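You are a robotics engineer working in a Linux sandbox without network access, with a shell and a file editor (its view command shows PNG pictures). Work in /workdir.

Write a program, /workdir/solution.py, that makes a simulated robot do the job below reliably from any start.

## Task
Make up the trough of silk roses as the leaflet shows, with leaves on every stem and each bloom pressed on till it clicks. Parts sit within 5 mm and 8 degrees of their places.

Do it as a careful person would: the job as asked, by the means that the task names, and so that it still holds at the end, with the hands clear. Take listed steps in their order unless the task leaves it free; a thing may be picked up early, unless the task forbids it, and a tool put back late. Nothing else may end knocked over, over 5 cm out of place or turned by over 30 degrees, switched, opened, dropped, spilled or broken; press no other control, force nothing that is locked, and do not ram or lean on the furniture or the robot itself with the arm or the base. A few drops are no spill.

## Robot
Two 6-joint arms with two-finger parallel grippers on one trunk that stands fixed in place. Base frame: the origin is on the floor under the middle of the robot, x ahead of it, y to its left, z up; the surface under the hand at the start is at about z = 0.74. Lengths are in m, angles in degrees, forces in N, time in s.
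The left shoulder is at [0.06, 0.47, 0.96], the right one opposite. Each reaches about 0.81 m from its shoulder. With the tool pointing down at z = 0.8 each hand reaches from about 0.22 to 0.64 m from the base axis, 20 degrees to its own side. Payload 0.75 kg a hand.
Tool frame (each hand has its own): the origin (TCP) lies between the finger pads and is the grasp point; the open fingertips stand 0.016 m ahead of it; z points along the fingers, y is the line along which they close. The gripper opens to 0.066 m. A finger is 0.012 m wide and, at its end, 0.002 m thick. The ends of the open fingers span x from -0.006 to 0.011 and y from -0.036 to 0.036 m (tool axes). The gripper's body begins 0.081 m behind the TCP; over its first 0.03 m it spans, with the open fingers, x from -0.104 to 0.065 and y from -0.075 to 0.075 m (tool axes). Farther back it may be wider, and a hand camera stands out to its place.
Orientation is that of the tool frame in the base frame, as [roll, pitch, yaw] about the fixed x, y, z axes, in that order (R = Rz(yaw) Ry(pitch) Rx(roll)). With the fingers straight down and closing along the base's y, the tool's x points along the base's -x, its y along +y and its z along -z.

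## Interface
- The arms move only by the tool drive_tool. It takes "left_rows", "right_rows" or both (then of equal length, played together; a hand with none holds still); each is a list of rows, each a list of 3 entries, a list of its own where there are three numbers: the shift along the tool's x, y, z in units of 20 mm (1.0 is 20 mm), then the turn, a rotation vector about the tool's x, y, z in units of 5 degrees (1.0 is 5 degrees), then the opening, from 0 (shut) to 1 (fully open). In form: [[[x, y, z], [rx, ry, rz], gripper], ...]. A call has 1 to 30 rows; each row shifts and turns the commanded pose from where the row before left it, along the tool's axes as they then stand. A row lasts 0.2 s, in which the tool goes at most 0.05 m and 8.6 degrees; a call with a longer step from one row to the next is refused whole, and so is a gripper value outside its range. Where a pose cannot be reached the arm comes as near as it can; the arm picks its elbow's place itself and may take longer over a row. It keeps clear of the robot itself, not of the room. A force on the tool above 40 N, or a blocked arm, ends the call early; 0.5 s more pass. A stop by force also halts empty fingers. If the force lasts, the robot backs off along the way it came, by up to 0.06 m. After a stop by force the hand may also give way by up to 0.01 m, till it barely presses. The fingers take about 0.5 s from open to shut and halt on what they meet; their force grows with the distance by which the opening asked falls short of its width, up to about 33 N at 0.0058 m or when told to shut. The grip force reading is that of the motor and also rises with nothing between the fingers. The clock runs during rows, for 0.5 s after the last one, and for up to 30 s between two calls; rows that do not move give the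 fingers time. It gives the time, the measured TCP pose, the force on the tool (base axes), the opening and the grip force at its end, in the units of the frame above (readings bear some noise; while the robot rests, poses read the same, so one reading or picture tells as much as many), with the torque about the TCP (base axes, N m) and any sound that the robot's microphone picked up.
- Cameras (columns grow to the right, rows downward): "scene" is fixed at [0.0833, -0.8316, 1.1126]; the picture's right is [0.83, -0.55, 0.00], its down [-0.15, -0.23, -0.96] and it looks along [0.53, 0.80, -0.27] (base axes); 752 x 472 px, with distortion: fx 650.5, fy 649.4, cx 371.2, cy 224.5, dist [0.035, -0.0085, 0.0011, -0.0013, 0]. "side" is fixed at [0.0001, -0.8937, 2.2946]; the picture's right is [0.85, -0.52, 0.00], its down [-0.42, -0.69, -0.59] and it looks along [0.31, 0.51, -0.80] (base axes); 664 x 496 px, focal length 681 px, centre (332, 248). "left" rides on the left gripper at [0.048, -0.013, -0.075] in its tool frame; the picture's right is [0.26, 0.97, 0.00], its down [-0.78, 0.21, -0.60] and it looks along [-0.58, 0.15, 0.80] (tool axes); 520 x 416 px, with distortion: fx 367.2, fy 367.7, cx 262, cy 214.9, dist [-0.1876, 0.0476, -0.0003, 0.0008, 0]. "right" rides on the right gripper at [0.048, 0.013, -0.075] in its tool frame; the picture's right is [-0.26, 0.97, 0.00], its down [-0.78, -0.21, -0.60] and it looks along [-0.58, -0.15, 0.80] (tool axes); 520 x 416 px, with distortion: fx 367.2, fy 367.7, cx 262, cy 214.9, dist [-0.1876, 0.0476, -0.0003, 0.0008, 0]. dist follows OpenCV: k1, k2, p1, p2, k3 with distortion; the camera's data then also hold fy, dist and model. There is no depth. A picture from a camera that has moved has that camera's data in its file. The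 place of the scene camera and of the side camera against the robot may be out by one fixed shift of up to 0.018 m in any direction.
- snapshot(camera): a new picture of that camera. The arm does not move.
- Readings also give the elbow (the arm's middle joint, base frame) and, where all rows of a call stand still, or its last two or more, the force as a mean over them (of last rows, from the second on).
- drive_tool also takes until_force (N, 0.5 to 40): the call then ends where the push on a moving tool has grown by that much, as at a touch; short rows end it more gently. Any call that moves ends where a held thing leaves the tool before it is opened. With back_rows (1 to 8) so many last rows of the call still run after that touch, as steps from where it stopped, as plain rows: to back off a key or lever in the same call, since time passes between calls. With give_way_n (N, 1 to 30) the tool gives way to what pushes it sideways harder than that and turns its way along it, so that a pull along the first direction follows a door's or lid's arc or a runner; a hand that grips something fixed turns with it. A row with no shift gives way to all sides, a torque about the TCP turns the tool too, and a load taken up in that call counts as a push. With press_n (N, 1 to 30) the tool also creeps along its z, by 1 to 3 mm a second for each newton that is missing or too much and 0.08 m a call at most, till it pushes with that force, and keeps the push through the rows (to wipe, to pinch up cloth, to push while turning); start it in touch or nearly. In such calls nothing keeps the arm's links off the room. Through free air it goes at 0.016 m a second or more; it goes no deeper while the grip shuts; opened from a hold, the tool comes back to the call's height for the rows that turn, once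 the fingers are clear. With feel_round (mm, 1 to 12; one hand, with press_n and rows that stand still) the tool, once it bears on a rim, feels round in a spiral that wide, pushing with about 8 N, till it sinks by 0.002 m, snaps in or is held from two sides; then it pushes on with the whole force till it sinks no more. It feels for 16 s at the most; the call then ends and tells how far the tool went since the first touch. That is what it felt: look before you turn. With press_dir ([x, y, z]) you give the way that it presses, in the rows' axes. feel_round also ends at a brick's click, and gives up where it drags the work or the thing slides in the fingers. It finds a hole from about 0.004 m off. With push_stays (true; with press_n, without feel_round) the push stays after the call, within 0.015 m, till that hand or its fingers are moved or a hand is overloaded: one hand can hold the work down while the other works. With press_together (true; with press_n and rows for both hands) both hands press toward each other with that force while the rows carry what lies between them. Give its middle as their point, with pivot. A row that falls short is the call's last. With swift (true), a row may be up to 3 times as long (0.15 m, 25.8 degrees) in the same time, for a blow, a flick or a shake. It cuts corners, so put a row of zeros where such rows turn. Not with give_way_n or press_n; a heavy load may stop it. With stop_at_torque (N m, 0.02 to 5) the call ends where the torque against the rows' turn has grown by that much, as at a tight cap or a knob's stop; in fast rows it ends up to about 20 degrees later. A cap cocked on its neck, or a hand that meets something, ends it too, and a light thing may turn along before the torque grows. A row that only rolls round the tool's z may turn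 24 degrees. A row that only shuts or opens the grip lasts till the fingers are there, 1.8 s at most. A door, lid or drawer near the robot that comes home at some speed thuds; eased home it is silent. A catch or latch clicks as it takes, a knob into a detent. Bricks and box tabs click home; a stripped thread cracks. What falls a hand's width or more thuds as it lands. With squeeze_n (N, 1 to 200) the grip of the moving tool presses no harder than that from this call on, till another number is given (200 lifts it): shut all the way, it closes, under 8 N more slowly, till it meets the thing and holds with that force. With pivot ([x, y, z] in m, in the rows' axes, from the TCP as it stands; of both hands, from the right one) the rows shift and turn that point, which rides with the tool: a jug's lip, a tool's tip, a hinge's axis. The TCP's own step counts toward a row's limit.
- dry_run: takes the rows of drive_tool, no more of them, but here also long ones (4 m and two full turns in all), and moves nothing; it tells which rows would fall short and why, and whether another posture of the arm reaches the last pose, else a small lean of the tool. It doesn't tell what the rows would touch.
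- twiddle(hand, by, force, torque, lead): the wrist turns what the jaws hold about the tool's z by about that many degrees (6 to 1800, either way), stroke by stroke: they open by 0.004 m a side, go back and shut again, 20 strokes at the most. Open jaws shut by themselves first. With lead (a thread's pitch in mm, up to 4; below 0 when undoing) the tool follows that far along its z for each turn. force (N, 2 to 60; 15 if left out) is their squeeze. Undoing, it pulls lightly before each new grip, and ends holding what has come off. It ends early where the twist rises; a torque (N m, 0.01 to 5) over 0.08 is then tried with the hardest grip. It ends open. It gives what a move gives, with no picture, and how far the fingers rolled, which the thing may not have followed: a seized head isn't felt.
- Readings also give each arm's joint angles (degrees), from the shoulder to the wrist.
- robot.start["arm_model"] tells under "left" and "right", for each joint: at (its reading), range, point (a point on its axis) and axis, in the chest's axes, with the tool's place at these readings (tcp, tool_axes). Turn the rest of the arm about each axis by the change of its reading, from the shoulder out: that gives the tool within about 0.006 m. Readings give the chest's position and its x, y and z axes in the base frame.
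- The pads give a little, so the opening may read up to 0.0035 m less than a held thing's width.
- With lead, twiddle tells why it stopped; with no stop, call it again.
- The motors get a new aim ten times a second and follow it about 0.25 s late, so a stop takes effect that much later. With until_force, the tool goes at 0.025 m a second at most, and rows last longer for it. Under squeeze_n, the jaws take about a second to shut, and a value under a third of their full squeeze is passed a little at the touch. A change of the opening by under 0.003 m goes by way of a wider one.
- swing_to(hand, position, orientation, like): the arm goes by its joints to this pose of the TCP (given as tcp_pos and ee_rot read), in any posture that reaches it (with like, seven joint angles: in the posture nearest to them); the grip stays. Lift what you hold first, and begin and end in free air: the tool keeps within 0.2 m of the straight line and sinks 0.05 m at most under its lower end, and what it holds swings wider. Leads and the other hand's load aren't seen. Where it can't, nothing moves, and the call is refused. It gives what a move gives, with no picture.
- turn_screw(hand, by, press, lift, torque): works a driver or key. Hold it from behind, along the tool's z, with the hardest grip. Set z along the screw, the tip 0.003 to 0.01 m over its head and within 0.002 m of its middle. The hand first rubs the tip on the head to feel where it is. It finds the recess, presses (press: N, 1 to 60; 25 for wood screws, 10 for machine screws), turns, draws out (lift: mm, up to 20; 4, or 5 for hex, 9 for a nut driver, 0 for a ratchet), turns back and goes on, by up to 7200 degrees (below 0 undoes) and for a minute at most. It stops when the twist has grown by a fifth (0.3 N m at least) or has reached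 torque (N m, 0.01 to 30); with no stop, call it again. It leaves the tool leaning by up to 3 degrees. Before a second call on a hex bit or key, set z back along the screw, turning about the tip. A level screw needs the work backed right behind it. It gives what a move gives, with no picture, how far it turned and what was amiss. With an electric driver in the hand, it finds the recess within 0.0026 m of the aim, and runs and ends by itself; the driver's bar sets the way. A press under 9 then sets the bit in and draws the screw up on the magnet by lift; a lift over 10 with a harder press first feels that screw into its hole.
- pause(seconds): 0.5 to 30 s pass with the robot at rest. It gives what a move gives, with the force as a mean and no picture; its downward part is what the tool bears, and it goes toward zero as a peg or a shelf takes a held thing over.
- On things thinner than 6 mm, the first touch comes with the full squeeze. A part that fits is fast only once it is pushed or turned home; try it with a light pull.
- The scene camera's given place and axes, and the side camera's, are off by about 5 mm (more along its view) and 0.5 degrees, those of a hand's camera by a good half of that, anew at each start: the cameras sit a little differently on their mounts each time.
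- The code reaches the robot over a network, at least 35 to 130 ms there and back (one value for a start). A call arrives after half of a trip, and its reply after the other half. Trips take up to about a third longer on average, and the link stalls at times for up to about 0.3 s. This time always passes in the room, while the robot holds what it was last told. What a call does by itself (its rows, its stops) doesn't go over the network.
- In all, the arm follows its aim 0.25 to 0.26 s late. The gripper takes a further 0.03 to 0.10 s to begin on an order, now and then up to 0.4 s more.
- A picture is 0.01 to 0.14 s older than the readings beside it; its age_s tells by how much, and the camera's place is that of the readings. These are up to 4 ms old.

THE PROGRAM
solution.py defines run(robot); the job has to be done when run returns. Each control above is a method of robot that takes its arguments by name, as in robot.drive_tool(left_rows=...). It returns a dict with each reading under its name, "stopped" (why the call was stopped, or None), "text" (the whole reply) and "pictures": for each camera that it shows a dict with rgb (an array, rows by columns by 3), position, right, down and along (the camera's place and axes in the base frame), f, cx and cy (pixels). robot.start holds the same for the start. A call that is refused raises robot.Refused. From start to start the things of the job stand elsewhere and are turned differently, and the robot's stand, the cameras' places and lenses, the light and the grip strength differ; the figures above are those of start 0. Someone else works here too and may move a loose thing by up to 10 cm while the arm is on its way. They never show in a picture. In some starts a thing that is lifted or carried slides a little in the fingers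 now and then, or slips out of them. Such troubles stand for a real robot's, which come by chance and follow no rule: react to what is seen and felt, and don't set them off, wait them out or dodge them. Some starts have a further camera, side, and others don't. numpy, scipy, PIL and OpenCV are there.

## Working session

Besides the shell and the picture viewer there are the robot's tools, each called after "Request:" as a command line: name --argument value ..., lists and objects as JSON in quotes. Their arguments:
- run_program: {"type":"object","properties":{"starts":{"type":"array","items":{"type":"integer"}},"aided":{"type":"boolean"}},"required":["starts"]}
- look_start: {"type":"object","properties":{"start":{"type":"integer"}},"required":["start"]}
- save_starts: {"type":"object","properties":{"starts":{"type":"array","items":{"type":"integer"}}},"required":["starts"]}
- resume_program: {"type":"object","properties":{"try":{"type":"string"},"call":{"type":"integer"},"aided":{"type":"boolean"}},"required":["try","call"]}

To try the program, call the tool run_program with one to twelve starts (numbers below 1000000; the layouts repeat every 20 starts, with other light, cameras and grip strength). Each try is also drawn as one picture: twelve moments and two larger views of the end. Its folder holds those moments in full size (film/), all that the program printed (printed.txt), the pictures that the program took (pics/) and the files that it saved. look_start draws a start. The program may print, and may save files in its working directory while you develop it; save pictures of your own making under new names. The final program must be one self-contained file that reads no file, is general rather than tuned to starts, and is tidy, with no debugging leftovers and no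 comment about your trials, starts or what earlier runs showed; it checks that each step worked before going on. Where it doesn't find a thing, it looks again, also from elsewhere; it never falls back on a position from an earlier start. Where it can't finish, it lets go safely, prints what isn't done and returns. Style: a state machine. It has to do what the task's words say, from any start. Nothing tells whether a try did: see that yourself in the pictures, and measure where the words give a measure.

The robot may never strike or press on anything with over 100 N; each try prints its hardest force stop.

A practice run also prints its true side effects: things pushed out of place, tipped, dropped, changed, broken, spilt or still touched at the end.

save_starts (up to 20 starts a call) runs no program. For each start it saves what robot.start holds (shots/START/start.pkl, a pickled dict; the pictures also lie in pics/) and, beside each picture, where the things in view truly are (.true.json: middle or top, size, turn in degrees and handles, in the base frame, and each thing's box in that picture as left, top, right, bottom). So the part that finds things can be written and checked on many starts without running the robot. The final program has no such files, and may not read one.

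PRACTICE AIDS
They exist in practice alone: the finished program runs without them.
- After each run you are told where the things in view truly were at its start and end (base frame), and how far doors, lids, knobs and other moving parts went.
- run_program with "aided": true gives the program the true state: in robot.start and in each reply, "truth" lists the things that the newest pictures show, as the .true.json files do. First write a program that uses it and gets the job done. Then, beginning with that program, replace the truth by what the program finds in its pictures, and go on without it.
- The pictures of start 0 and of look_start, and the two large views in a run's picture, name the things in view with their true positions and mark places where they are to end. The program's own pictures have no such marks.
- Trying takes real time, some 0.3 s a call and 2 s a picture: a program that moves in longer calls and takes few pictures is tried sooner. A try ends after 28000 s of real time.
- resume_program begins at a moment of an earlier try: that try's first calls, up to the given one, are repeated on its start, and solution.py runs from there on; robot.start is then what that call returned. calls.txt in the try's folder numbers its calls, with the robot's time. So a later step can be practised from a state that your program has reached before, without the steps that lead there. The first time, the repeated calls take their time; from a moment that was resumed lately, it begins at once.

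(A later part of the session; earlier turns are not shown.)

```bash
cd /workdir; cat src/a_geom.py src/b_arm.py src/c_view.py
```

```text
from collections import namedtuple
from functools import cached_property

import cv2
import numpy as np
from scipy.ndimage import map_coordinates, maximum_filter
from scipy.spatial.distance import cdist
from scipy.spatial.transform import Rotation

DEG = np.pi / 180
UP = np.array([0.0, 0.0, 1.0])
HANDS = ("left", "right")
OTHER = {"left": "right", "right": "left"}
SIDE = {"left": 1, "right": -1}

# Sizes of the kit's things, in m.
TROUGH_MOUTH, TROUGH_HEIGHT, TROUGH_FLOOR = (0.352, 0.042), 0.058, 0.02
HOLDER_HEIGHT, HOLE_PITCH, HOLE_DEPTH = 0.0553, 0.06, 0.04
STEM_LENGTH = {"short": 0.139, "medium": 0.169, "long": 0.199}
STEM_RADIUS, PIN_RADIUS, PIN_LENGTH, COLLAR_BELOW_TOP = 0.003, 0.0018, 0.01, 0.043
HUB_RADIUS, WHORL_HEIGHT, CALYX_RADIUS, BLOOM_HEIGHT = 0.006, 0.018, 0.0056, 0.041
RACK_FLOOR, PEG_HEIGHT = 0.004, 0.012


# ---------------------------------------------------------------- geometry

def unit(v):
    v = np.asarray(v, float)
    return v / np.linalg.norm(v, axis=-1, keepdims=True)


def cross(a, b):
    return a[..., [1, 2, 0]] * b[..., [2, 0, 1]] - a[..., [2, 0, 1]] * b[..., [1, 2, 0]]


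def rot(vector):
    return cv2.Rodrigues(np.asarray(vector, float))[0]


def rotvec(R):
    return Rotation.from_matrix(R).as_rotvec()


def orthonormal(M):
    u, _, vt = np.linalg.svd(M)
    return u @ vt


def heading(degrees):
    return np.array([np.cos(degrees * DEG), np.sin(degrees * DEG), 0.0])


def bearing(v):
    return np.arctan2(v[1], v[0]) / DEG


def tool_axes(azimuth, dip, roll=0.0):
    """Fingers pointing along an azimuth, dipped below the level; the camera is on the lower side."""
    z = heading(azimuth) * np.cos(dip * DEG) - UP * np.sin(dip * DEG)
    y = heading(azimuth + 90)
    return np.column_stack([cross(y, z), y, z]) @ rot(UP * roll * DEG)


def frame(axis, forward):
    """Axes with z along an axis and x as near to a forward direction as it can be."""
    side = unit(cross(axis, forward))
    return np.column_stack([cross(side, axis), side, axis])


def angle_between(a, b):
    return np.arccos(np.clip(unit(a) @ unit(b), -1, 1)) / DEG


def placed(balls, p, R):
    """Balls (x, y, z, radius) given in a frame of their own, in the outer frame."""
    return np.c_[p + balls[:, :3] @ R.T, balls[:, 3]]


def chain_of_balls(start, end, radius, step):
    count = int(np.linalg.norm(end - start) / step) + 2
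    return np.c_[np.linspace(start, end, count), np.full(count, radius)]


def gap(balls, others):
    return (cdist(balls[:, :3], others[:, :3]) - balls[:, 3:] - others[:, 3]).min()


def grid(x, y, z):
    return np.stack(np.broadcast_arrays(x[:, None], y[None, :], z), -1)


# ---------------------------------------------------------------- arms

JOINTS = [0, 1, 3, 4, 5, 6]
# Errors of an arm, found anew by the survey: joint zeros, camera shift and turn on its mount,
# shift and tilt of the arm's foot.
ZERO, CAM_SHIFT, CAM_TURN, FOOT_SHIFT, FOOT_TILT = slice(0, 6), slice(6, 9), slice(9, 12), slice(12, 15), slice(15, 17)
ERROR_SPREAD = np.r_[np.array([1, 0.6, 0.6, 2.5, 1.5, 2]) * DEG, [0.003] * 3, [0.35 * DEG] * 3,
                     [0.005] * 3, [0.1 * DEG] * 2]
LINK_MASS = np.array([0, 0.8, 0.7, 0.4, 0.3, 0.6])
# How far a joint's command must lead it: constant, per N m of weight, friction, friction per N m.
LEAD = DEG * np.array([[0, 0, 0.13, 0], [0, -0.125, 0.55, 0.075], [0, -0.11, 0.2, 0.04],
                       [0, -1.2, 0.13, 0], [0, -0.1, 0.25, 0], [0, 0, 0.24, 0]])
LEAD_SPREAD = DEG * np.array([[0.03, 0, 0.05, 0], [0.1, 0.02, 0.15, 0.02], [0.1, 0.02, 0.1, 0.02],
                              [0.1, 0.3, 0.05, 0], [0.1, 0.2, 0.1, 0], [0.05, 0, 0.05, 0]])
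LEAD_NOISE = DEG * np.array([0.06, 0.08, 0.15, 0.5, 0.22, 0.5])
JOINT_SLACK = DEG * np.array([0.015, 0.03, 0.04, 0.3, 0.08, 0.3])
OPEN = 0.066


def hand_balls(side):
    """Balls (x, y, z, radius) that fill a shut hand, and which way each moves as the fingers open."""
    finger = [[x, 0.012, -0.06, 0.015] for x in (-0.01, 0.01)]
    for z in (0.0125, 0.006, -0.002, -0.011, -0.021, -0.033, -0.046):
        back = 0.0153 - z
        radius = min(0.002 + 0.2 * back, 0.013)
        finger += [[x, radius, z, radius] for x in np.linspace(-0.001 - 0.38 * back + radius, 0.008 + 0.35 * back - radius, 3)]
    body = [[x, y, -0.085, 0.016] for x in (-0.011, 0.011) for y in np.linspace(-0.062, 0.062, 7)]
    body += [[0.054, -0.013 * side, -0.08, 0.014], [0.035, -0.013 * side, -0.083, 0.01], [-0.052, 0, -0.122, 0.018],
             [-0.085, 0.008, -0.118, 0.026], [-0.085, -0.008, -0.118, 0.026],
             [0, 0, -0.122, 0.036], [0, 0, -0.162, 0.044]]
    balls = np.vstack([finger, np.array(finger) * [1, -1, 1, 1], body])
    return balls, np.outer(np.repeat([0.5, -0.5, 0], [len(finger), len(finger), len(body)]), [0, 1, 0, 0])


class Arm:
    """One arm: its kinematics, its calibration and the friction of its joints."""

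    def __init__(self, start, hand):
        model, chest = start["arm_model"][hand], np.array(start["chest position"])
        self.hand = hand
        self.at = np.array(model["at"])[JOINTS] * DEG
        self.limits = np.array(model["range"])[JOINTS] * DEG
        self.points = np.array(model["point"])[JOINTS] + chest
        self.axes = unit(np.array(model["axis"])[JOINTS])
        self.tcp = np.array(model["tcp"]) + chest
        self.tool = orthonormal(np.array(model["tool_axes"]).T)
        self.shoulder = self.points[1]
        self.error = np.zeros(len(ERROR_SPREAD))
        self.lead_terms = LEAD.copy()
        self.lead_cov = np.array([np.diag(s ** 2) for s in LEAD_SPREAD])
        self.grip = 1.0
        self.hull, self.spread = hand_balls(SIDE[hand])
        self.read(start)
        self.aim(self.q)
        p, R = self.chain(self.q)[:2]
        camera = start["pictures"][hand]
        self.mount = (R.T @ (camera["position"] - p),
                      R.T @ orthonormal(np.column_stack([camera[k] for k in ("right", "down", "along")])))

    def chain(self, q):
        """Tool place and axes by the maker's model, with each joint's point and axis."""
        R, t, points, axes = np.eye(3), np.zeros(3), [], []
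        for point, axis, angle in zip(self.points, self.axes, q - self.at):
            points.append(R @ point + t)
            axes.append(R @ axis)
            turn = rot(axis * angle)
            t, R = t + R @ (point - turn @ point), R @ turn
        return R @ self.tcp + t, R @ self.tool, np.array(points), np.array(axes)

    def weight(self, q):
        """Torque of the arm's own weight about each joint."""
        p, R, points, axes = self.chain(q)
        centres = np.vstack([points[1], (points[1:5] + points[2:6]) / 2, p - 0.11 * R[:, 2]])
        moments = np.triu(np.tile(LINK_MASS, (6, 1)))
        levers = moments @ centres - moments.sum(1)[:, None] * points
        return (cross(levers, -9.8 * UP) * axes).sum(1)

    def true_chain(self, q):
        e = self.error
        p, R, points, axes = self.chain(q + e[ZERO])
        tilt = rot(np.r_[e[FOOT_TILT], 0])
        origin = self.shoulder + e[FOOT_SHIFT] - tilt @ self.shoulder
        return tilt @ p + origin, tilt @ R, points @ tilt.T + origin, axes @ tilt.T

    def pose(self, q=None):
        """Where the tool truly is."""
        return self.true_chain(self.q if q is None else q)[:2]

    def true_mount(self):
        return self.mount[0] + self.error[CAM_SHIFT], rot(self.error[CAM_TURN]) @ self.mount[1]

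    def camera(self, q):
        p, R = self.pose(q)
        place, axes = self.true_mount()
        return p + R @ place, R @ axes

    def solve(self, p, R, q=None, true=True):
        """Joint readings that put the tool at a pose, and how far short they fall."""
        q = np.array(self.q if q is None else q)
        for _ in range(60):
            now, axes_now, points, axes = self.true_chain(q) if true else self.chain(q)
            miss = np.r_[p - now, 0.2 * rotvec(R @ axes_now.T)]
            if np.linalg.norm(miss) < 2e-5:
                break
            J = np.vstack([cross(axes, now - points).T, 0.2 * axes.T])
            step = np.linalg.solve(J.T @ J + 1e-5 * np.eye(6), J.T @ miss)
            q = np.clip(q + step * min(1, 0.3 / np.abs(step).max()), *self.limits.T)
        return q, np.linalg.norm(miss)

    def postures(self, p, R):
        """The postures that reach a pose, with the wrist bent down and up."""
        upper, fore, hand = self.points[2] - self.shoulder, self.points[4] - self.points[2], self.tcp - self.points[4]
        a, b = np.linalg.norm([upper, fore], axis=1)
        reach = p - np.linalg.norm(hand) * R[:, 2] - self.shoulder - self.error[FOOT_SHIFT]
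        span = np.linalg.norm(reach)
        if not 0.24 < span < a + b - 0.012:
            return []
        rise = np.arcsin(reach[2] / span) + np.arccos((a * a + span * span - b * b) / (2 * a * span))
        bend = np.arccos((span * span - a * a - b * b) / (2 * a * b))
        q = np.zeros(6)
        q[:3] = self.at[:3] + [np.arctan2(cross(fore, reach)[2], fore[:2] @ reach[:2]) * self.axes[0, 2],
                               np.arctan2(upper[2], upper @ heading(bearing(fore))) - rise,
                               bend - angle_between(upper, fore) * DEG]
        _, straight, _, axes = self.chain(q)
        M = straight.T @ R
        found = []
        for way in (1, -1):
            wrist = np.array([np.arctan2(way * M[1, 2], way * M[0, 2]), way * np.arccos(np.clip(M[2, 2], -1, 1)),
                              np.arctan2(way * M[2, 1], -way * M[2, 0])])
            q[3:] = wrist * np.sign((axes[3:] * straight.T[[2, 1, 2]]).sum(1))
            found.append(q - self.error[ZERO])
        return [q for q in found if (np.abs(q - self.limits.mean(1)) < np.diff(self.limits)[:, 0] / 2 - 10 * DEG).all()]

    def balls(self, q, width, load=()):
        """Balls that fill the hand, the forearm and a load given in the tool's frame."""
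        p, R, points, _ = self.true_chain(q)
        hand = np.vstack([self.hull + width * self.spread, np.reshape(load, (-1, 4))])
        return np.vstack([placed(hand, p, R), chain_of_balls(points[4], points[2], 0.038, 0.04)])

    def azimuth(self, point):
        return bearing(point - self.shoulder)

    def read(self, reply):
        """Joint angles from all readings together, which is finer than the angles' own readings."""
        h = self.hand
        told = np.array(reply[h + "_joint angles"])[JOINTS] * DEG
        R = Rotation.from_euler("xyz", reply[h + "_ee_rot"], degrees=True).as_matrix()
        p, axes_now, points, axes = self.chain(told)
        J = np.vstack([cross(axes, p - points).T / 1e-4, axes.T / 6e-4, np.eye(6) / 1e-3])
        miss = np.r_[(reply[h + "_tcp_pos"] - p) / 1e-4, rotvec(R @ axes_now.T) / 6e-4, np.zeros(6)]
        self.q = told + np.linalg.lstsq(J, miss, rcond=None)[0]
        self.width = reply[h + "_gripper_width"]
        self.force = np.array(reply[h + "_wrist_force"])

    def aim(self, command):
        self.command = command
        self.commanded = self.chain(command)[:2]

    def lead_basis(self, q, sense):
        weight = self.weight(q)
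        return np.c_[np.ones(6), weight, sense, sense * np.abs(weight)]

    def lead(self, q, sense):
        return (self.lead_basis(q, sense) * self.lead_terms).sum(1)

    def learn(self, before, command, sense):
        """Update the friction terms of the joints that a free move has just driven."""
        basis, moved = self.lead_basis(self.q, sense), self.q - before
        for j in np.flatnonzero(sense):
            P = self.lead_cov[j]
            P[0, 0] += (0.015 * DEG) ** 2 + (min(np.abs(moved).max(), 0.5) * 0.1 * DEG) ** 2
            surprise = command[j] - self.q[j] - basis[j] @ self.lead_terms[j]
            if abs(surprise) < 0.6 * DEG + 2 * LEAD_NOISE[j] and (
                    moved[j] * sense[j] > 0.05 * DEG or surprise * sense[j] > 0):
                gain = P @ basis[j] / (basis[j] @ P @ basis[j] + LEAD_NOISE[j] ** 2)
                self.lead_terms[j] += gain * surprise
                P -= np.outer(gain, basis[j] @ P)

    def commands(self, postures):
        """Joint commands that lead each joint by its friction along a list of postures."""
        held, sense, out = self.q, np.zeros(6), []
        for q in postures:
            moves = np.abs(q - held) > JOINT_SLACK
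            sense = np.where(moves, np.sign(q - held), sense)
            held = np.where(moves | ((q - held) * sense > 0), q, held)
            out.append(held + self.lead(held, sense))
        return out, sense

    def rows(self, commands):
        out = []
        for command in commands:
            p0, R0 = self.commanded
            self.aim(command)
            p, R = self.commanded
            out.append([(R0.T @ (p - p0) / 0.02).tolist(), (rotvec(R0.T @ R) / DEG / 5).tolist(), self.grip])
        return out


# ---------------------------------------------------------------- pictures

class View:
    """A picture of a hand's camera, placed in the room by its arm's calibration."""

    def __init__(self, arm, picture):
        self.arm, self.width = arm, arm.width
        self.rgb = picture["rgb"].astype(np.float32)
        self.K = np.array([[picture["f"], 0, picture["cx"]],
                           [0, picture.get("fy", picture["f"]), picture["cy"]], [0, 0, 1.0]])
        self.dist = np.array(picture.get("dist", np.zeros(5)), float)
        R = orthonormal(np.column_stack([picture[k] for k in ("right", "down", "along")])) @ arm.mount[1].T
        self.q = arm.solve(picture["position"] - R @ arm.mount[0], R, true=False)[0]
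        self.place()

    @cached_property
    def clear(self):
        """1 where the picture shows anything but the black hands."""
        high = self.rgb.max(2)
        black = np.float32((high < 95) & (high - self.rgb.min(2) < 0.3 * high + 4))
        return 1 - cv2.dilate(cv2.morphologyEx(black, cv2.MORPH_OPEN, np.ones((5, 5))), np.ones((7, 7)))

    @cached_property
    def green(self):
        return greenness(cv2.GaussianBlur(self.rgb, (0, 0), 0.7))

    def place(self):
        self.p, self.R = self.arm.camera(self.q)

    def pixels(self, x):
        """Pixels of points given in the camera's axes."""
        z = np.maximum(x[..., 2], 1e-4)
        a, b = x[..., 0] / z, x[..., 1] / z
        r2 = a * a + b * b
        k1, k2, p1, p2, _ = self.dist
        gain = 1 + k1 * r2 + k2 * r2 * r2
        u = np.stack([a * gain + 2 * p1 * a * b + p2 * (r2 + 2 * a * a),
                      b * gain + p1 * (r2 + 2 * b * b) + 2 * p2 * a * b], -1)
        return np.where((r2 < 2)[..., None], u * self.K[[0, 1], [0, 1]] + self.K[:2, 2], -99)

    def project(self, points):
        return self.pixels((points - self.p) @ self.R)

    def sample(self, points, image=None):
        """What the picture shows at a 2-D array of points; 0 outside the picture."""
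        u = self.project(points).astype(np.float32)
        return cv2.remap(self.rgb if image is None else image, u[..., 0], u[..., 1], cv2.INTER_LINEAR)


def greenness(rgb):
    """0 for grey, wood, petals and the black hands; 1 for stems and leaves."""
    r, g, b = np.moveaxis(rgb, -1, 0)
    return np.clip(((2 * g - r - b) / (r + g + b + 25) - 0.085) / 0.09, 0, 1)


def at_pixels(image, u):
    return map_coordinates(image, [u[..., 1], u[..., 0]], order=1, mode="nearest")


def peak(score):
    """The highest place of a 2-D score, between its cells; None at the border."""
    i, j = np.unravel_index(score.argmax(), score.shape)
    if not (0 < i < score.shape[0] - 1 and 0 < j < score.shape[1] - 1):
        return None
    lines = score[i - 1:i + 2, j], score[i, j - 1:j + 2]
    return np.array([i, j]) + [0.5 * (a - c) / min(a - 2 * b + c, -1e-9) for a, b, c in lines]


# Outer radius, brightness around it, the mix of colours in which a ring shows best, and how far out it is looked at.
RING_LOOK = {"eyelet": (0.0066, 0.3, [0, 0, 1], 0.0095), "hub": (0.0062, 0.45, [0, 0.4, 0.6], 0.0095),
             "bore": (0.0062, 0.6, [0, 0.4, 0.6], 0.0045)}


def ring_template(kind, step):
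    outer, around, _, reach = RING_LOOK[kind]
    k = np.arange(-int(reach / step), int(reach / step) + 1) * step
    r = np.hypot(k[:, None], k)
    beyond = lambda radius: np.clip((r - radius) / 0.0014 + 0.5, 0, 1)
    return (beyond(0.0034) + beyond(outer) * (around - 1)).astype(np.float32)


def find_rings(view, kind, z, near=None, radius=0.03):
    """Middles of the holder's eyelets or of the whorls' hubs, taken to lie level at height z."""
    height = view.p[2] - z
    reach = min(height / np.tan(22 * DEG), np.sqrt(max(0.55 ** 2 - height ** 2, 0)))
    middle, half = (view.p, reach) if near is None else (near, radius + 0.01)
    if half < 0.015 or height < 0.02:
        return []
    x, y = (np.arange(c - half, c + half, 0.001) for c in middle[:2])
    grey = view.rgb @ np.float32(RING_LOOK[kind][2])
    template = ring_template(kind, 0.001)
    score = cv2.matchTemplate(view.sample(grid(x, y, z), grey), template, cv2.TM_CCOEFF_NORMED)
    circles = np.array([heading(a) for a in range(0, 360, 15)]) * np.c_[[0.0012, 0.005, RING_LOOK[kind][3]]][..., None]
    fine, found = np.arange(-28, 29) * 0.0004, []
    for i, j in np.argwhere((score > 0.5) & (score == maximum_filter(score, 9))) + len(template) // 2:
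        c = np.array([x[i], y[j], z])
        hole, ring, around = view.sample(c + circles) + 6
        white = np.median(ring[:, 0]) > 1.75 * np.median(around[:, 0])
        if (np.hypot(*(c - view.p)[:2]) > reach or greenness(around - 6).mean() < 0.8 or white != (kind == "eyelet")
                or np.percentile(ring[:, 1], 10) < 1.15 * hole[:, 1].mean()):
            continue
        close = cv2.matchTemplate(view.sample(c + grid(fine, fine, 0), grey), ring_template(kind, 0.0004),
                                  cv2.TM_CCOEFF_NORMED)
        best = peak(close)
        if best is not None and close.max() > 0.7:
            found.append(c + np.r_[(best - (len(close) - 1) / 2) * 0.0004, 0])
    return found
```

```bash
cd /workdir; cat src/d_cal.py src/e_find.py
```

```text
# ---------------------------------------------------------------- calibration

# Three straight outline edges of a finger, as (tool x, outward from the pad, tool z) at both ends.
FINGER_EDGES = 0.001 * np.array([[[8.5, 3.63, 12.76], [15.52, 17.86, -21.03]],
                                 [[7.4, 0.13, 15.48], [-0.04, -0.02, 15.18]],
                                 [[-3.0, 0.38, 11.58], [-21.16, 5.43, -39.47]]])
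RING_HEIGHT = {"eyelet": HOLDER_HEIGHT, "hub": WHORL_HEIGHT}


def finger_points(width):
    along = np.linspace(0, 1, 14)[:, None]
    edge = FINGER_EDGES[:, :1] + along * (FINGER_EDGES[:, 1:] - FINGER_EDGES[:, :1]) + [0, width / 2, 0]
    return np.stack([edge, edge * [1, -1, 1]])


def fit_mount(arm, views):
    """Find the camera's seat on the hand from the open fingers' outline; gives its information matrix."""
    view = views[0]
    image = cv2.GaussianBlur(np.max([v.rgb.mean(2) for v in views], 0), (0, 0), 0.7)
    points, free = finger_points(view.width), np.r_[CAM_SHIFT, CAM_TURN]

    def project(x, e):
        return view.pixels((x - arm.mount[0] - e[:3]) @ rot(e[3:]) @ arm.mount[1])

    e = np.zeros(6)
    for span in (30, 15, 8, 4, 3):
        u = project(points, e)
        normal = unit(np.gradient(u, axis=2))[..., ::-1] * [1, -1]
        inside = project(points.mean((1, 2), keepdims=True) * [1, 1, 0], e)
        normal *= np.sign(((u - inside) * normal).sum(-1))[:, :, :1, None]
        steps = np.arange(-span, span + 0.01, 0.25)
        line = u[..., None, :] + normal[..., None, :] * steps[:, None]
        dark, light = (at_pixels(image, line + s * normal[..., None, :]) for s in (-1, 1))
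        rise = (light - dark) * (dark < 130)
        share = np.maximum(rise - 0.6 * rise.max(-1, keepdims=True), 0) + 1e-9
        offset = (share * steps).sum(-1) / share.sum(-1)
        seen = (rise.max(-1) > 25) & (u > 4).all(-1) & (u < np.array(image.shape[::-1]) - 5).all(-1)
        J = np.stack([((project(points, e + 1e-6 * d) - u) * normal).sum(-1)[seen] for d in np.eye(6)], -1) / 1e-6
        step = np.zeros(6)
        for _ in range(8):
            trust = 1 / (1 + ((offset[seen] - J @ step) / (span / 5)) ** 2)
            information = (J.T * trust) @ J
            prior = np.diag(ERROR_SPREAD[free] ** -2)
            step = np.linalg.solve(information + prior, (J.T * trust) @ offset[seen] - prior @ e)
        e += step
    arm.error[free] = e
    return e, information + prior


class Landmarks:
    """Rings seen from many postures; adjusts their places and the arms' errors together."""

    def __init__(self, arms, board):
        self.arms, self.board = arms, board
        self.kinds, self.places, self.sightings, self.mounts = [], [], [], {}

    def note(self, view, index, point):
        self.sightings.append((view, index, unit((point - view.p) @ view.R)))

    def match(self, view, found, gate, known):
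        """Tie a view's rings to known landmarks by their common shift; the others become new ones."""
        def pairs(shift):
            return [(i, k) for i, (kind, point) in enumerate(found) for k in known
                    if self.kinds[k] == kind and np.hypot(*(self.places[k] - point - shift)[:2]) < min(gate, 0.012)]

        shifts = [self.places[k] - point for _, point in found for k in known]
        shifts = [s for s in shifts if np.hypot(*s[:2]) < gate] + [np.zeros(3)]
        shift = max(shifts, key=lambda s: len(pairs(s)) - np.hypot(*s[:2]) / 0.03)
        tied = dict(pairs(shift))
        for i, (kind, point) in enumerate(found):
            if i not in tied and all(np.hypot(*(self.places[k] - point - shift)[:2]) > 0.025 for k in known):
                tied[i] = len(self.places)
                self.kinds.append(kind)
                self.places.append(point + shift)
            if i in tied:
                self.note(view, tied[i], point)
        return set(tied.values())

    def equations(self):
        """Misses in pixels of all sightings, and their slopes by each unknown."""
        n = len(ERROR_SPREAD)
        J = np.zeros((len(self.sightings), 3, 2 * n + 1 + 3 * len(self.places)))
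        miss, slopes = np.zeros((len(self.sightings), 3)), {}
        for row, (view, k, ray) in enumerate(self.sightings):
            arm = view.arm
            if view not in slopes:
                view.place()
                _, R, points, axes = arm.true_chain(view.q)
                turn = np.vstack([axes, np.zeros((3, 3)), R.T, np.zeros((3, 3)), np.eye(3)[:2]])
                about = np.vstack([points, [view.p] * 9, points[[1, 1]]])
                shift = cross(turn, view.p - about)
                shift[CAM_SHIFT], shift[FOOT_SHIFT] = R.T, np.eye(3)
                slopes[view] = shift, turn
            shift, turn = slopes[view]
            sight = self.places[k] - view.p
            across = (np.eye(3) - np.outer(ray, ray)) @ view.R.T * view.K[0, 0] / np.linalg.norm(sight)
            miss[row] = across @ sight
            first = n * HANDS.index(arm.hand)
            J[row, :, first:first + n] = -across @ (shift + cross(turn, sight)).T
            J[row, :, 2 * n + 1 + 3 * k:2 * n + 4 + 3 * k] = across
        return miss, J

    def adjust(self, rounds, scale):
        """Gauss-Newton steps; gives the misses before the last one."""
        n = len(ERROR_SPREAD)
        for _ in range(rounds):
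            miss, J = self.equations()
            size = np.linalg.norm(miss, axis=1)
            trust = 1 / np.sqrt(1 + (size / scale) ** 2) / 0.3
            A, b = (J * trust[:, None, None]).reshape(-1, J.shape[2]), (miss * trust[:, None]).ravel()
            H, g = A.T @ A, A.T @ b
            for i, hand in enumerate(HANDS):
                prior, mean, own = np.diag(ERROR_SPREAD ** -2), np.zeros(n), slice(i * n, i * n + n)
                mean[6:12], prior[6:12, 6:12] = self.mounts[hand]
                H[own, own] += prior
                g[own] += prior @ (self.arms[hand].error - mean)
            H[2 * n:, 2 * n:] += np.eye(len(H) - 2 * n) / 0.1 ** 2
            for k, (kind, place) in enumerate(zip(self.kinds, self.places)):
                level = np.zeros(len(H))
                level[[2 * n, 2 * n + 3 + 3 * k]] = np.array([-1, 1]) / 0.0003
                H += np.outer(level, level)
                g += level * (place[2] - self.board - RING_HEIGHT[kind]) / 0.0003
            step = -np.linalg.solve(H, g)
            for i, hand in enumerate(HANDS):
                self.arms[hand].error += step[i * n:i * n + n]
            self.board += step[2 * n]
            self.places = list(np.reshape(self.places, (-1, 3)) + step[2 * n + 1:].reshape(-1, 3))
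        self.information = H
        return size

    def rings_in(self, view):
        view.place()
        return [(kind, c) for kind, height in RING_HEIGHT.items()
                for c in find_rings(view, kind, self.board + height)]

    def calibrate(self, views):
        """Each arm alone first, then both on the same landmarks. Gives the misses in pixels."""
        for arm in self.arms.values():
            arm.error[:] = 0
            self.mounts[arm.hand] = fit_mount(arm, [v for v in views if v.arm is arm])
        own = {hand: set() for hand in HANDS}
        for view in views:
            own[view.arm.hand] |= self.match(view, self.rings_in(view), 0.04, own[view.arm.hand])
            if self.sightings:
                self.adjust(3, 10)
        left, right = ([k for k in own[hand] if self.kinds[k] == "eyelet"] for hand in HANDS)
        gaps = {(a, b): self.places[a] - self.places[b] for a in left for b in right}
        twins = max(([pair for pair, gap in gaps.items() if np.linalg.norm(gap - shift) < 0.012]
                     for shift in gaps.values() if np.linalg.norm(shift) < 0.05), key=len, default=[])
        if len(twins) < 3:
            return np.array([np.inf])
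        same = {b: a for a, b in twins}
        self.sightings = [(view, same.get(k, k), ray) for view, k, ray in self.sightings]
        self.adjust(3, 100)
        self.adjust(4, 2)
        self.kinds, self.places, self.sightings = [], [], []
        for view in views:
            self.match(view, self.rings_in(view), 0.005, range(len(self.places)))
        return self.adjust(5, 0.7)


# ---------------------------------------------------------------- parts

def ring_of_balls(radius, z, size):
    return np.array([[*(radius * heading(a) + z * UP), size] for a in range(0, 360, 40)])


def upright_frame(axis):
    """A part's own axes; for a lying part, x points down."""
    return frame(axis, heading(0) if abs(axis[2]) > 0.9 else -UP)


class Part:
    """A stem, whorl or bloom, by the middle of its lower end and its axis; in the tool's frame while held."""

    def __init__(self, kind, sort, base, axis=UP):
        self.kind, self.sort, self.base, self.axis = kind, sort, base, axis
        self.arm = self.grip = self.slot = None
        if kind == "stem":
            self.length = STEM_LENGTH[sort]
            self.shape = chain_of_balls(0.003 * UP, (self.length - 0.003) * UP, 0.004, 0.006)
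            self.rod = (STEM_RADIUS, 0.004, self.length - PIN_LENGTH)
        elif kind == "whorl":
            self.length = WHORL_HEIGHT
            self.shape = np.vstack([ring_of_balls(0.02, 0.003, 0.006), [0, 0, 0.01, 0.008]])
            self.rod = (HUB_RADIUS, 0.009, 0.0175)
        else:
            self.length = BLOOM_HEIGHT
            self.shape = np.vstack([ring_of_balls(0.016, 0.029, 0.01), [0, 0, 0.029, 0.012], [0, 0, 0.008, 0.008]])
            self.rod = (CALYX_RADIUS, 0.001, 0.011)

    def __str__(self):
        return f"{self.sort} {self.kind}"

    def line(self):
        if self.arm is None:
            return self.base, self.axis
        p, R = self.arm.pose()
        return p + R @ self.base, R @ self.axis

    def put(self, base, axis):
        p, R = (np.zeros(3), np.eye(3)) if self.arm is None else self.arm.pose()
        self.base, self.axis = R.T @ (base - p), R.T @ unit(axis)

    def change_hands(self, arm, grip=None):
        line = self.line()
        self.arm, self.grip = arm, grip
        self.put(*line)

    def balls(self):
        return placed(self.shape, self.base, upright_frame(self.axis))


# ---------------------------------------------------------------- measuring a part that is about where expected

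STEP = 0.0004    # m a cell, across a rod


def rod_evidence(patch, radius):
    """How much each cell looks like the middle of a green rod: an edge on both sides, green between."""
    patch = cv2.GaussianBlur(patch, (0, 0), 0.8)
    edge = np.abs(np.gradient(np.sqrt(patch + 4), axis=1)).max(-1)
    edge = edge / (edge + 0.25)
    cells, rows = np.arange(patch.shape[1], dtype=np.float32), np.arange(len(patch), dtype=np.float32)
    left, right = (cv2.remap(edge, *np.meshgrid(cells + np.float32(s * radius / STEP), rows), cv2.INTER_LINEAR)
                   for s in (-1, 1))
    return np.sqrt(left * right) * cv2.blur(greenness(patch), (int(1.4 * radius / STEP) | 1, 1))


def find_rod(view, low, high, radius, reach, lean):
    """The line of a rod near a guess as this view sees it: its ends, the way across, and the score."""
    length = np.linalg.norm(high - low)
    slants = int(lean * length / 2 / STEP) + 1
    margin = int(radius / STEP) + slants + 3
    side, n = unit(cross(high - low, view.p - low)), int(reach / STEP) + margin
    line = np.linspace(low, high, int(length / 0.001) + 2)
    evidence = rod_evidence(view.sample(line[:, None] + np.outer(np.arange(-n, n + 1) * STEP, side)), radius)
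    rows, cells = evidence.shape
    score = np.array([cv2.warpAffine(evidence, np.float32([[1, 2 * k / (rows - 1), -k], [0, 1, 0]]), (cells, rows),
                                     flags=cv2.INTER_LINEAR | cv2.WARP_INVERSE_MAP).mean(0)
                      for k in range(-slants, slants + 1)])[:, margin:-margin]
    best = peak(np.pad(score, ((1, 1), (0, 0)), constant_values=0))
    if best is None:
        return low, high, side, 0.0
    slant, offset = (best - [slants + 1, n - margin]) * STEP
    return low + (offset - slant) * side, high + (offset + slant) * side, side, score.max()


def find_end(view, end, outward, radius, reach):
    """Where a green rod ends, near a guess on its line; None where that can't be seen."""
    sight = unit(end - view.p)
    side = unit(cross(outward, sight))
    along = np.arange(-reach - 0.004, reach + 0.004, STEP)
    flanks = np.array([-1, 1]) * max(radius - 0.0017, 0.0003)
    points = end + along[:, None, None] * outward + np.outer(flanks, side)
    green, clear = view.sample(points, view.green).min(1), view.sample(points, view.clear).mean(1)
    step = np.convolve(green, np.repeat([-0.1, 0.1], 10), "valid")
    k = step.argmax() + 10
    if step.max() < 0.6 or clear[k + 6:k + 12].sum() < 3:
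        return None
    face = np.sqrt(radius ** 2 - flanks[0] ** 2) / np.tan(np.arccos(abs(sight @ outward)))
    return end + (along[k] - STEP / 2 - face) * outward


def sight_part(view, part, rod, reach, lean, end=None):
    """What a view of one rod of a part tells of its line: (height on it, point seen, direction measured, its error)."""
    base, axis = part.line()
    radius, first, last = rod
    low, high, side, score = find_rod(view, base + first * axis, base + last * axis, radius, reach, lean)
    if score < (0.2 if last - first > 0.03 else 0.3):
        return []
    error = 0.0002 + 0.001 * np.linalg.norm(view.p - base) * (1 if radius <= STEM_RADIUS else 2)
    found = [(first, low, side, error), (last, high, side, error)]
    if end is not None:
        height, outward = (part.length, axis) if end == "top" else (0, -axis)
        guess = base + height * axis
        guess = guess + side * ((low + (high - low) * np.clip((height - first) / (last - first), 0, 1) - guess) @ side)
        point = find_end(view, guess, outward, 0.0016 if part.kind == "stem" else radius, 0.008)
        if point is not None:
            point += outward * (0.0015 if (part.kind, end) == ("stem", "base") else 0)    # the foot's point is too thin to show
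            found.append((height, point, unit(cross(side, point - view.p)), 2 * error))
    return found


def adjust_part(part, sightings, pivot, shift, tilt):
    """Move a part's line to agree with sightings; it may shift (at a height) and tilt by about the given amounts."""
    base, axis = part.line()
    R = np.eye(3) if part.arm is None else part.arm.pose()[1]
    A = np.array([np.r_[way @ R, (height - pivot) * way @ R] / error for height, _, way, error in sightings])
    b = np.array([(point - base - height * axis) @ way / error for height, point, way, error in sightings])
    prior = np.diag(np.r_[shift, tilt] ** -2.0)
    prior[3:, 3:] += 1e8 * np.outer(axis @ R, axis @ R)
    change = np.zeros(6)
    for scale in (100, 6, 3, 3):
        trust = 1 / (1 + ((b - A @ change) / scale) ** 2)
        change = np.linalg.solve((A.T * trust) @ A + prior, (A.T * trust) @ b)
    turned = unit(axis + R @ change[3:])
    part.put(base + R @ change[:3] + pivot * (axis - turned), turned)


def adjust_row(views, holes, spread):
    """The holder's six holes, from the eyelets seen near a guess that is good to about `spread`."""
    A, b = [], []
    for view in views:
        for ring in find_rings(view, "eyelet", holes[:, 2].mean(), holes.mean(0), 0.175):
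            k = np.linalg.norm(holes - ring, axis=1).argmin()
            if np.linalg.norm(holes[k] - ring) < 0.022:
                error = 0.0002 + 0.0015 * np.linalg.norm(ring - view.p)
                for way in frame(unit(ring - view.p), UP).T[:2]:
                    A.append(np.r_[(1 - k / 5) * way, k / 5 * way] / error)
                    b.append((ring - holes[k]) @ way / error)
    if not A:
        return holes, 0
    A, b, along = np.array(A), np.array(b), unit(holes[5] - holes[0])
    prior = np.diag(np.tile(spread, 2) ** -2.0) + 1e8 * np.outer(np.r_[along, -along], np.r_[along, -along])
    change = np.zeros(6)
    for scale in (100, 5, 2, 2):
        trust = 1 / (1 + ((b - A @ change) / scale) ** 2)
        change = np.linalg.solve((A.T * trust) @ A + prior, (A.T * trust) @ b)
    holes = holes + np.linspace(change[:3], change[3:], 6)
    return row_of_holes(holes.mean(0), holes[0] - holes[5]), len(b) // 2


def sight_rose(stem, hole, views, crowned):
    """Measure how a stem leans in its hole; gives how many views showed its upper end, or the bloom's calyx there."""
    top = stem.length
    head = (CALYX_RADIUS, top - PIN_LENGTH, top) if crowned else (PIN_RADIUS, top - 0.009, top - 0.002)
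    rods = [(STEM_RADIUS, HOLE_DEPTH + 0.003, top - 0.05), (STEM_RADIUS, top - 0.024, top - 0.011), head]
    stem.put(hole - HOLE_DEPTH * UP, UP)
    for reach, lean in ((0.01, 0.045), (0.0025, 0.015)):
        seen = [[sight_part(view, stem, rod, reach, lean, "top" if rod is head and not crowned else None) for rod in rods]
                for view in views]
        stem.put(hole - HOLE_DEPTH * UP, UP)
        if not any(map(any, seen)):
            return 0
        adjust_part(stem, [sight for some in seen for rod in some for sight in rod], HOLE_DEPTH / 2, [0.0007, 0.0007, 0.001], [0.025] * 3)
    return sum(bool(neck or head) for _, neck, head in seen)


def row_of_holes(middle, along):
    """Six holes, the leftmost first."""
    return middle + np.outer(np.arange(2.5, -3, -1) * HOLE_PITCH, unit(along) * np.sign(along[1]))


# ---------------------------------------------------------------- finding things anywhere on the table

def blend(views, points, image="rgb", elevations=(-90, 90)):
    """The mean of what the views show at some points, and how many of them see each point."""
    total, count = 0, 0
    low, high = np.sin(np.array(elevations) * DEG)
    for view in views:
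        distance = np.linalg.norm(points - view.p, axis=-1)
        steep = (view.p[2] - points[..., 2]) / distance
        u = view.project(points).astype(np.float32)
        shown, clear = (cv2.remap(getattr(view, name), u[..., 0], u[..., 1], cv2.INTER_LINEAR)
                        for name in (image, "clear"))
        seen = np.float32((clear > 0.99) & (steep >= low) & (steep <= high) & (distance < 0.6))
        total, count = total + (shown.T * seen.T).T, count + seen
    return (total.T / np.maximum(count, 1).T).T, count


def summits(score, floor, apart):
    cells = np.argwhere((score > floor) & (score == maximum_filter(score, apart)))
    found = []
    for cell in sorted(cells, key=lambda c: -score[tuple(c)]):
        if all(np.abs(cell - other).max() > apart / 2 for other in found):
            found.append(cell)
    return [tuple(cell) for cell in found]


def table_grid(z, step):
    return grid(np.arange(0.28, 0.8, step), np.arange(-0.6, 0.6, step), z)


def clusters(points, radius):
    groups = []
    for point in points:
        near = [g for g in groups if np.linalg.norm(np.mean(g, 0) - point) < radius]
        near[0].append(point) if near else groups.append([point])
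    return [(np.median(g, 0), len(g)) for g in sorted(groups, key=len, reverse=True)]


def find_trough(views, board):
    """The holes as they will lie once the holder is in the trough: a light rim around a dark hollow."""
    def template(angle, step, size):
        cells = grid(*(np.arange(-n, n + 1) * step for n in size), 0) @ rot(UP * angle * DEG)
        beyond = np.abs(cells[..., :2]) - np.array(TROUGH_MOUTH) / 2
        weight = np.where(beyond.argmax(-1) == 0, 4, 1)
        rim, hollow = (weight * np.clip((0.004 - np.abs(beyond.max(-1) - at)) / step + 0.5, 0, 1) for at in (0.004, -0.004))
        return np.float32(rim / rim.sum() - hollow / hollow.sum())

    def brightness(points):
        image, count = blend(views, points, elevations=(33, 90))
        return np.float32(np.log(np.where(count > 1, image[..., 0], 130) + 20)), greenness(image)

    points = table_grid(board + TROUGH_HEIGHT, 0.003)
    grey, green = brightness(points)
    plain = 1 - cv2.dilate(np.float32(cv2.blur(green, (7, 7)) > 0.8), np.ones((5, 5)))
    scores = {a: cv2.filter2D(grey, -1, template(a, 0.003, (63, 63))) * plain for a in np.arange(0, 180, 1.5)}
    angle = max(scores, key=lambda a: scores[a].max())
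    middle = points[np.unravel_index(scores[angle].argmax(), grey.shape)]
    for _ in range(2):
        R = rot(UP * angle * DEG)
        grey = brightness(middle + grid(np.arange(-200, 201) * 0.001, np.arange(-40, 41) * 0.001, 0) @ R.T)[0]
        turns = np.arange(-1.5, 1.6, 0.25)
        score = np.array([cv2.matchTemplate(grey, template(a, 0.001, (192, 34)), cv2.TM_CCORR) for a in turns])
        k, i, _ = np.unravel_index(score.argmax(), score.shape)
        shift, turn = peak(score[k]), peak(score[:, i])
        if shift is None or turn is None or score.max() < 0.15:
            return None
        middle = middle + R @ np.r_[(shift - [8, 6]) * 0.001, 0]
        angle += turns[0] + 0.25 * turn[0]
    return row_of_holes(middle + (TROUGH_FLOOR + HOLDER_HEIGHT - TROUGH_HEIGHT) * UP, heading(angle))


def find_holder(views, z):
    """The holder's holes, taken to lie at height z."""
    rings = [c for c, _ in clusters([c for view in views for c in find_rings(view, "eyelet", z)], 0.008)]
    rows = [row_of_holes((a + b) / 2, a - b) for a in rings for b in rings
            if abs(np.linalg.norm(a - b) - 5 * HOLE_PITCH) < 0.01]
    rows = [row for row in rows if (cdist(row, rings).min(1) < 0.006).sum() >= 4]
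    return adjust_row(views, rows[0], [0.005, 0.005, 0.001])[0] if rows else None


def find_whorls(views, board):
    """Whorls that lie right side up."""
    hubs = clusters([c for view in views for c in find_rings(view, "hub", board + WHORL_HEIGHT)], 0.008)
    return [Part("whorl", "leaf", hub - WHORL_HEIGHT * UP) for hub, count in hubs if count > 1]


def stand_up(part, views, hidden=0.0):
    """Refine where an upright part stands; gives how many views saw it."""
    rod = (part.rod[0], max(part.rod[1], hidden), part.rod[2])
    seen = [sight_part(view, part, rod, 0.005, 0.03) for view in views if np.linalg.norm(view.p - part.base) < 0.45]
    if any(seen):
        adjust_part(part, sum(seen, []), part.rod[2], [0.004, 0.004, 1e-5], [1e-4] * 3)
    return sum(map(bool, seen))


def find_stems(views, board):
    """Stems that stand in their racks: columns that are green from every side."""
    points = table_grid(board + RACK_FLOOR, 0.002)
    layers = [blend(views, points + height * UP, "green") for height in (0.085, 0.105, 0.125)]
    found = []
    for cell in summits(cv2.blur(np.mean([green * (count > 2) for green, count in layers], 0), (2, 2)), 0.45, 9):
        stem = Part("stem", "short", points[cell])
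        if stand_up(stem, views, 0.06) > 1:
            heights = np.arange(0.05, 0.23, 0.001)
            green, count = blend(views, stem.base + heights[None, :, None] * UP, "green")
            length = heights[np.cumsum((green[0] - 0.6) * count[0]).argmax()]
            found += [Part("stem", sort, stem.base) for sort, full in STEM_LENGTH.items()
                      if abs(full - 0.003 - length) < 0.013 and green[0, heights < length].mean() > 0.8]
    return found


def petal_colour(rgb):
    ratio = (rgb[1] + 5) / (rgb[0] + 5)
    return "red" if ratio < 0.33 else "pink" if ratio < 0.74 else "cream"


def find_blooms(views, board):
    """Blooms that stand on their pegs: a small green calyx, and over it a disc of a hue of its own."""
    points = table_grid(board + PEG_HEIGHT + 0.005, 0.002)
    green, count = blend(views, points, "green", (8, 42))
    green *= count > 2
    around = np.array([heading(a) for a in range(0, 360, 15)]) * np.array([0.006, 0.012, 0.019, 0.03])[:, None, None]
    found = []
    for cell in summits(cv2.blur(green, (3, 3)) - 2 * cv2.blur(green, (21, 21)), 0.33, 15):
        bloom = Part("bloom", None, points[cell] - 0.005 * UP)
        rgb = blend(views, bloom.base + 0.029 * UP + around, elevations=(15, 90))[0]
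        hue = np.diff(np.log(rgb + 10))
        contrast = np.linalg.norm(hue[:3].mean(0) - hue[3], axis=-1)
        if np.median(contrast) > 0.035 and greenness(rgb[:3]).mean() < 0.15 and stand_up(bloom, views) > 1:
            bloom.sort = petal_colour(rgb[:2].mean((0, 1)))
            found.append(bloom)
    return found


def find_parts(views, board):
    """Stems, whorls and blooms; where two finds share a place, the plainer kind counts."""
    found = []
    for find in (find_stems, find_whorls, find_blooms):
        found += [part for part in find(views, board)
                  if part.kind != "bloom" or all(np.linalg.norm(part.base - other.base) > 0.045 for other in found)]
    return found
```

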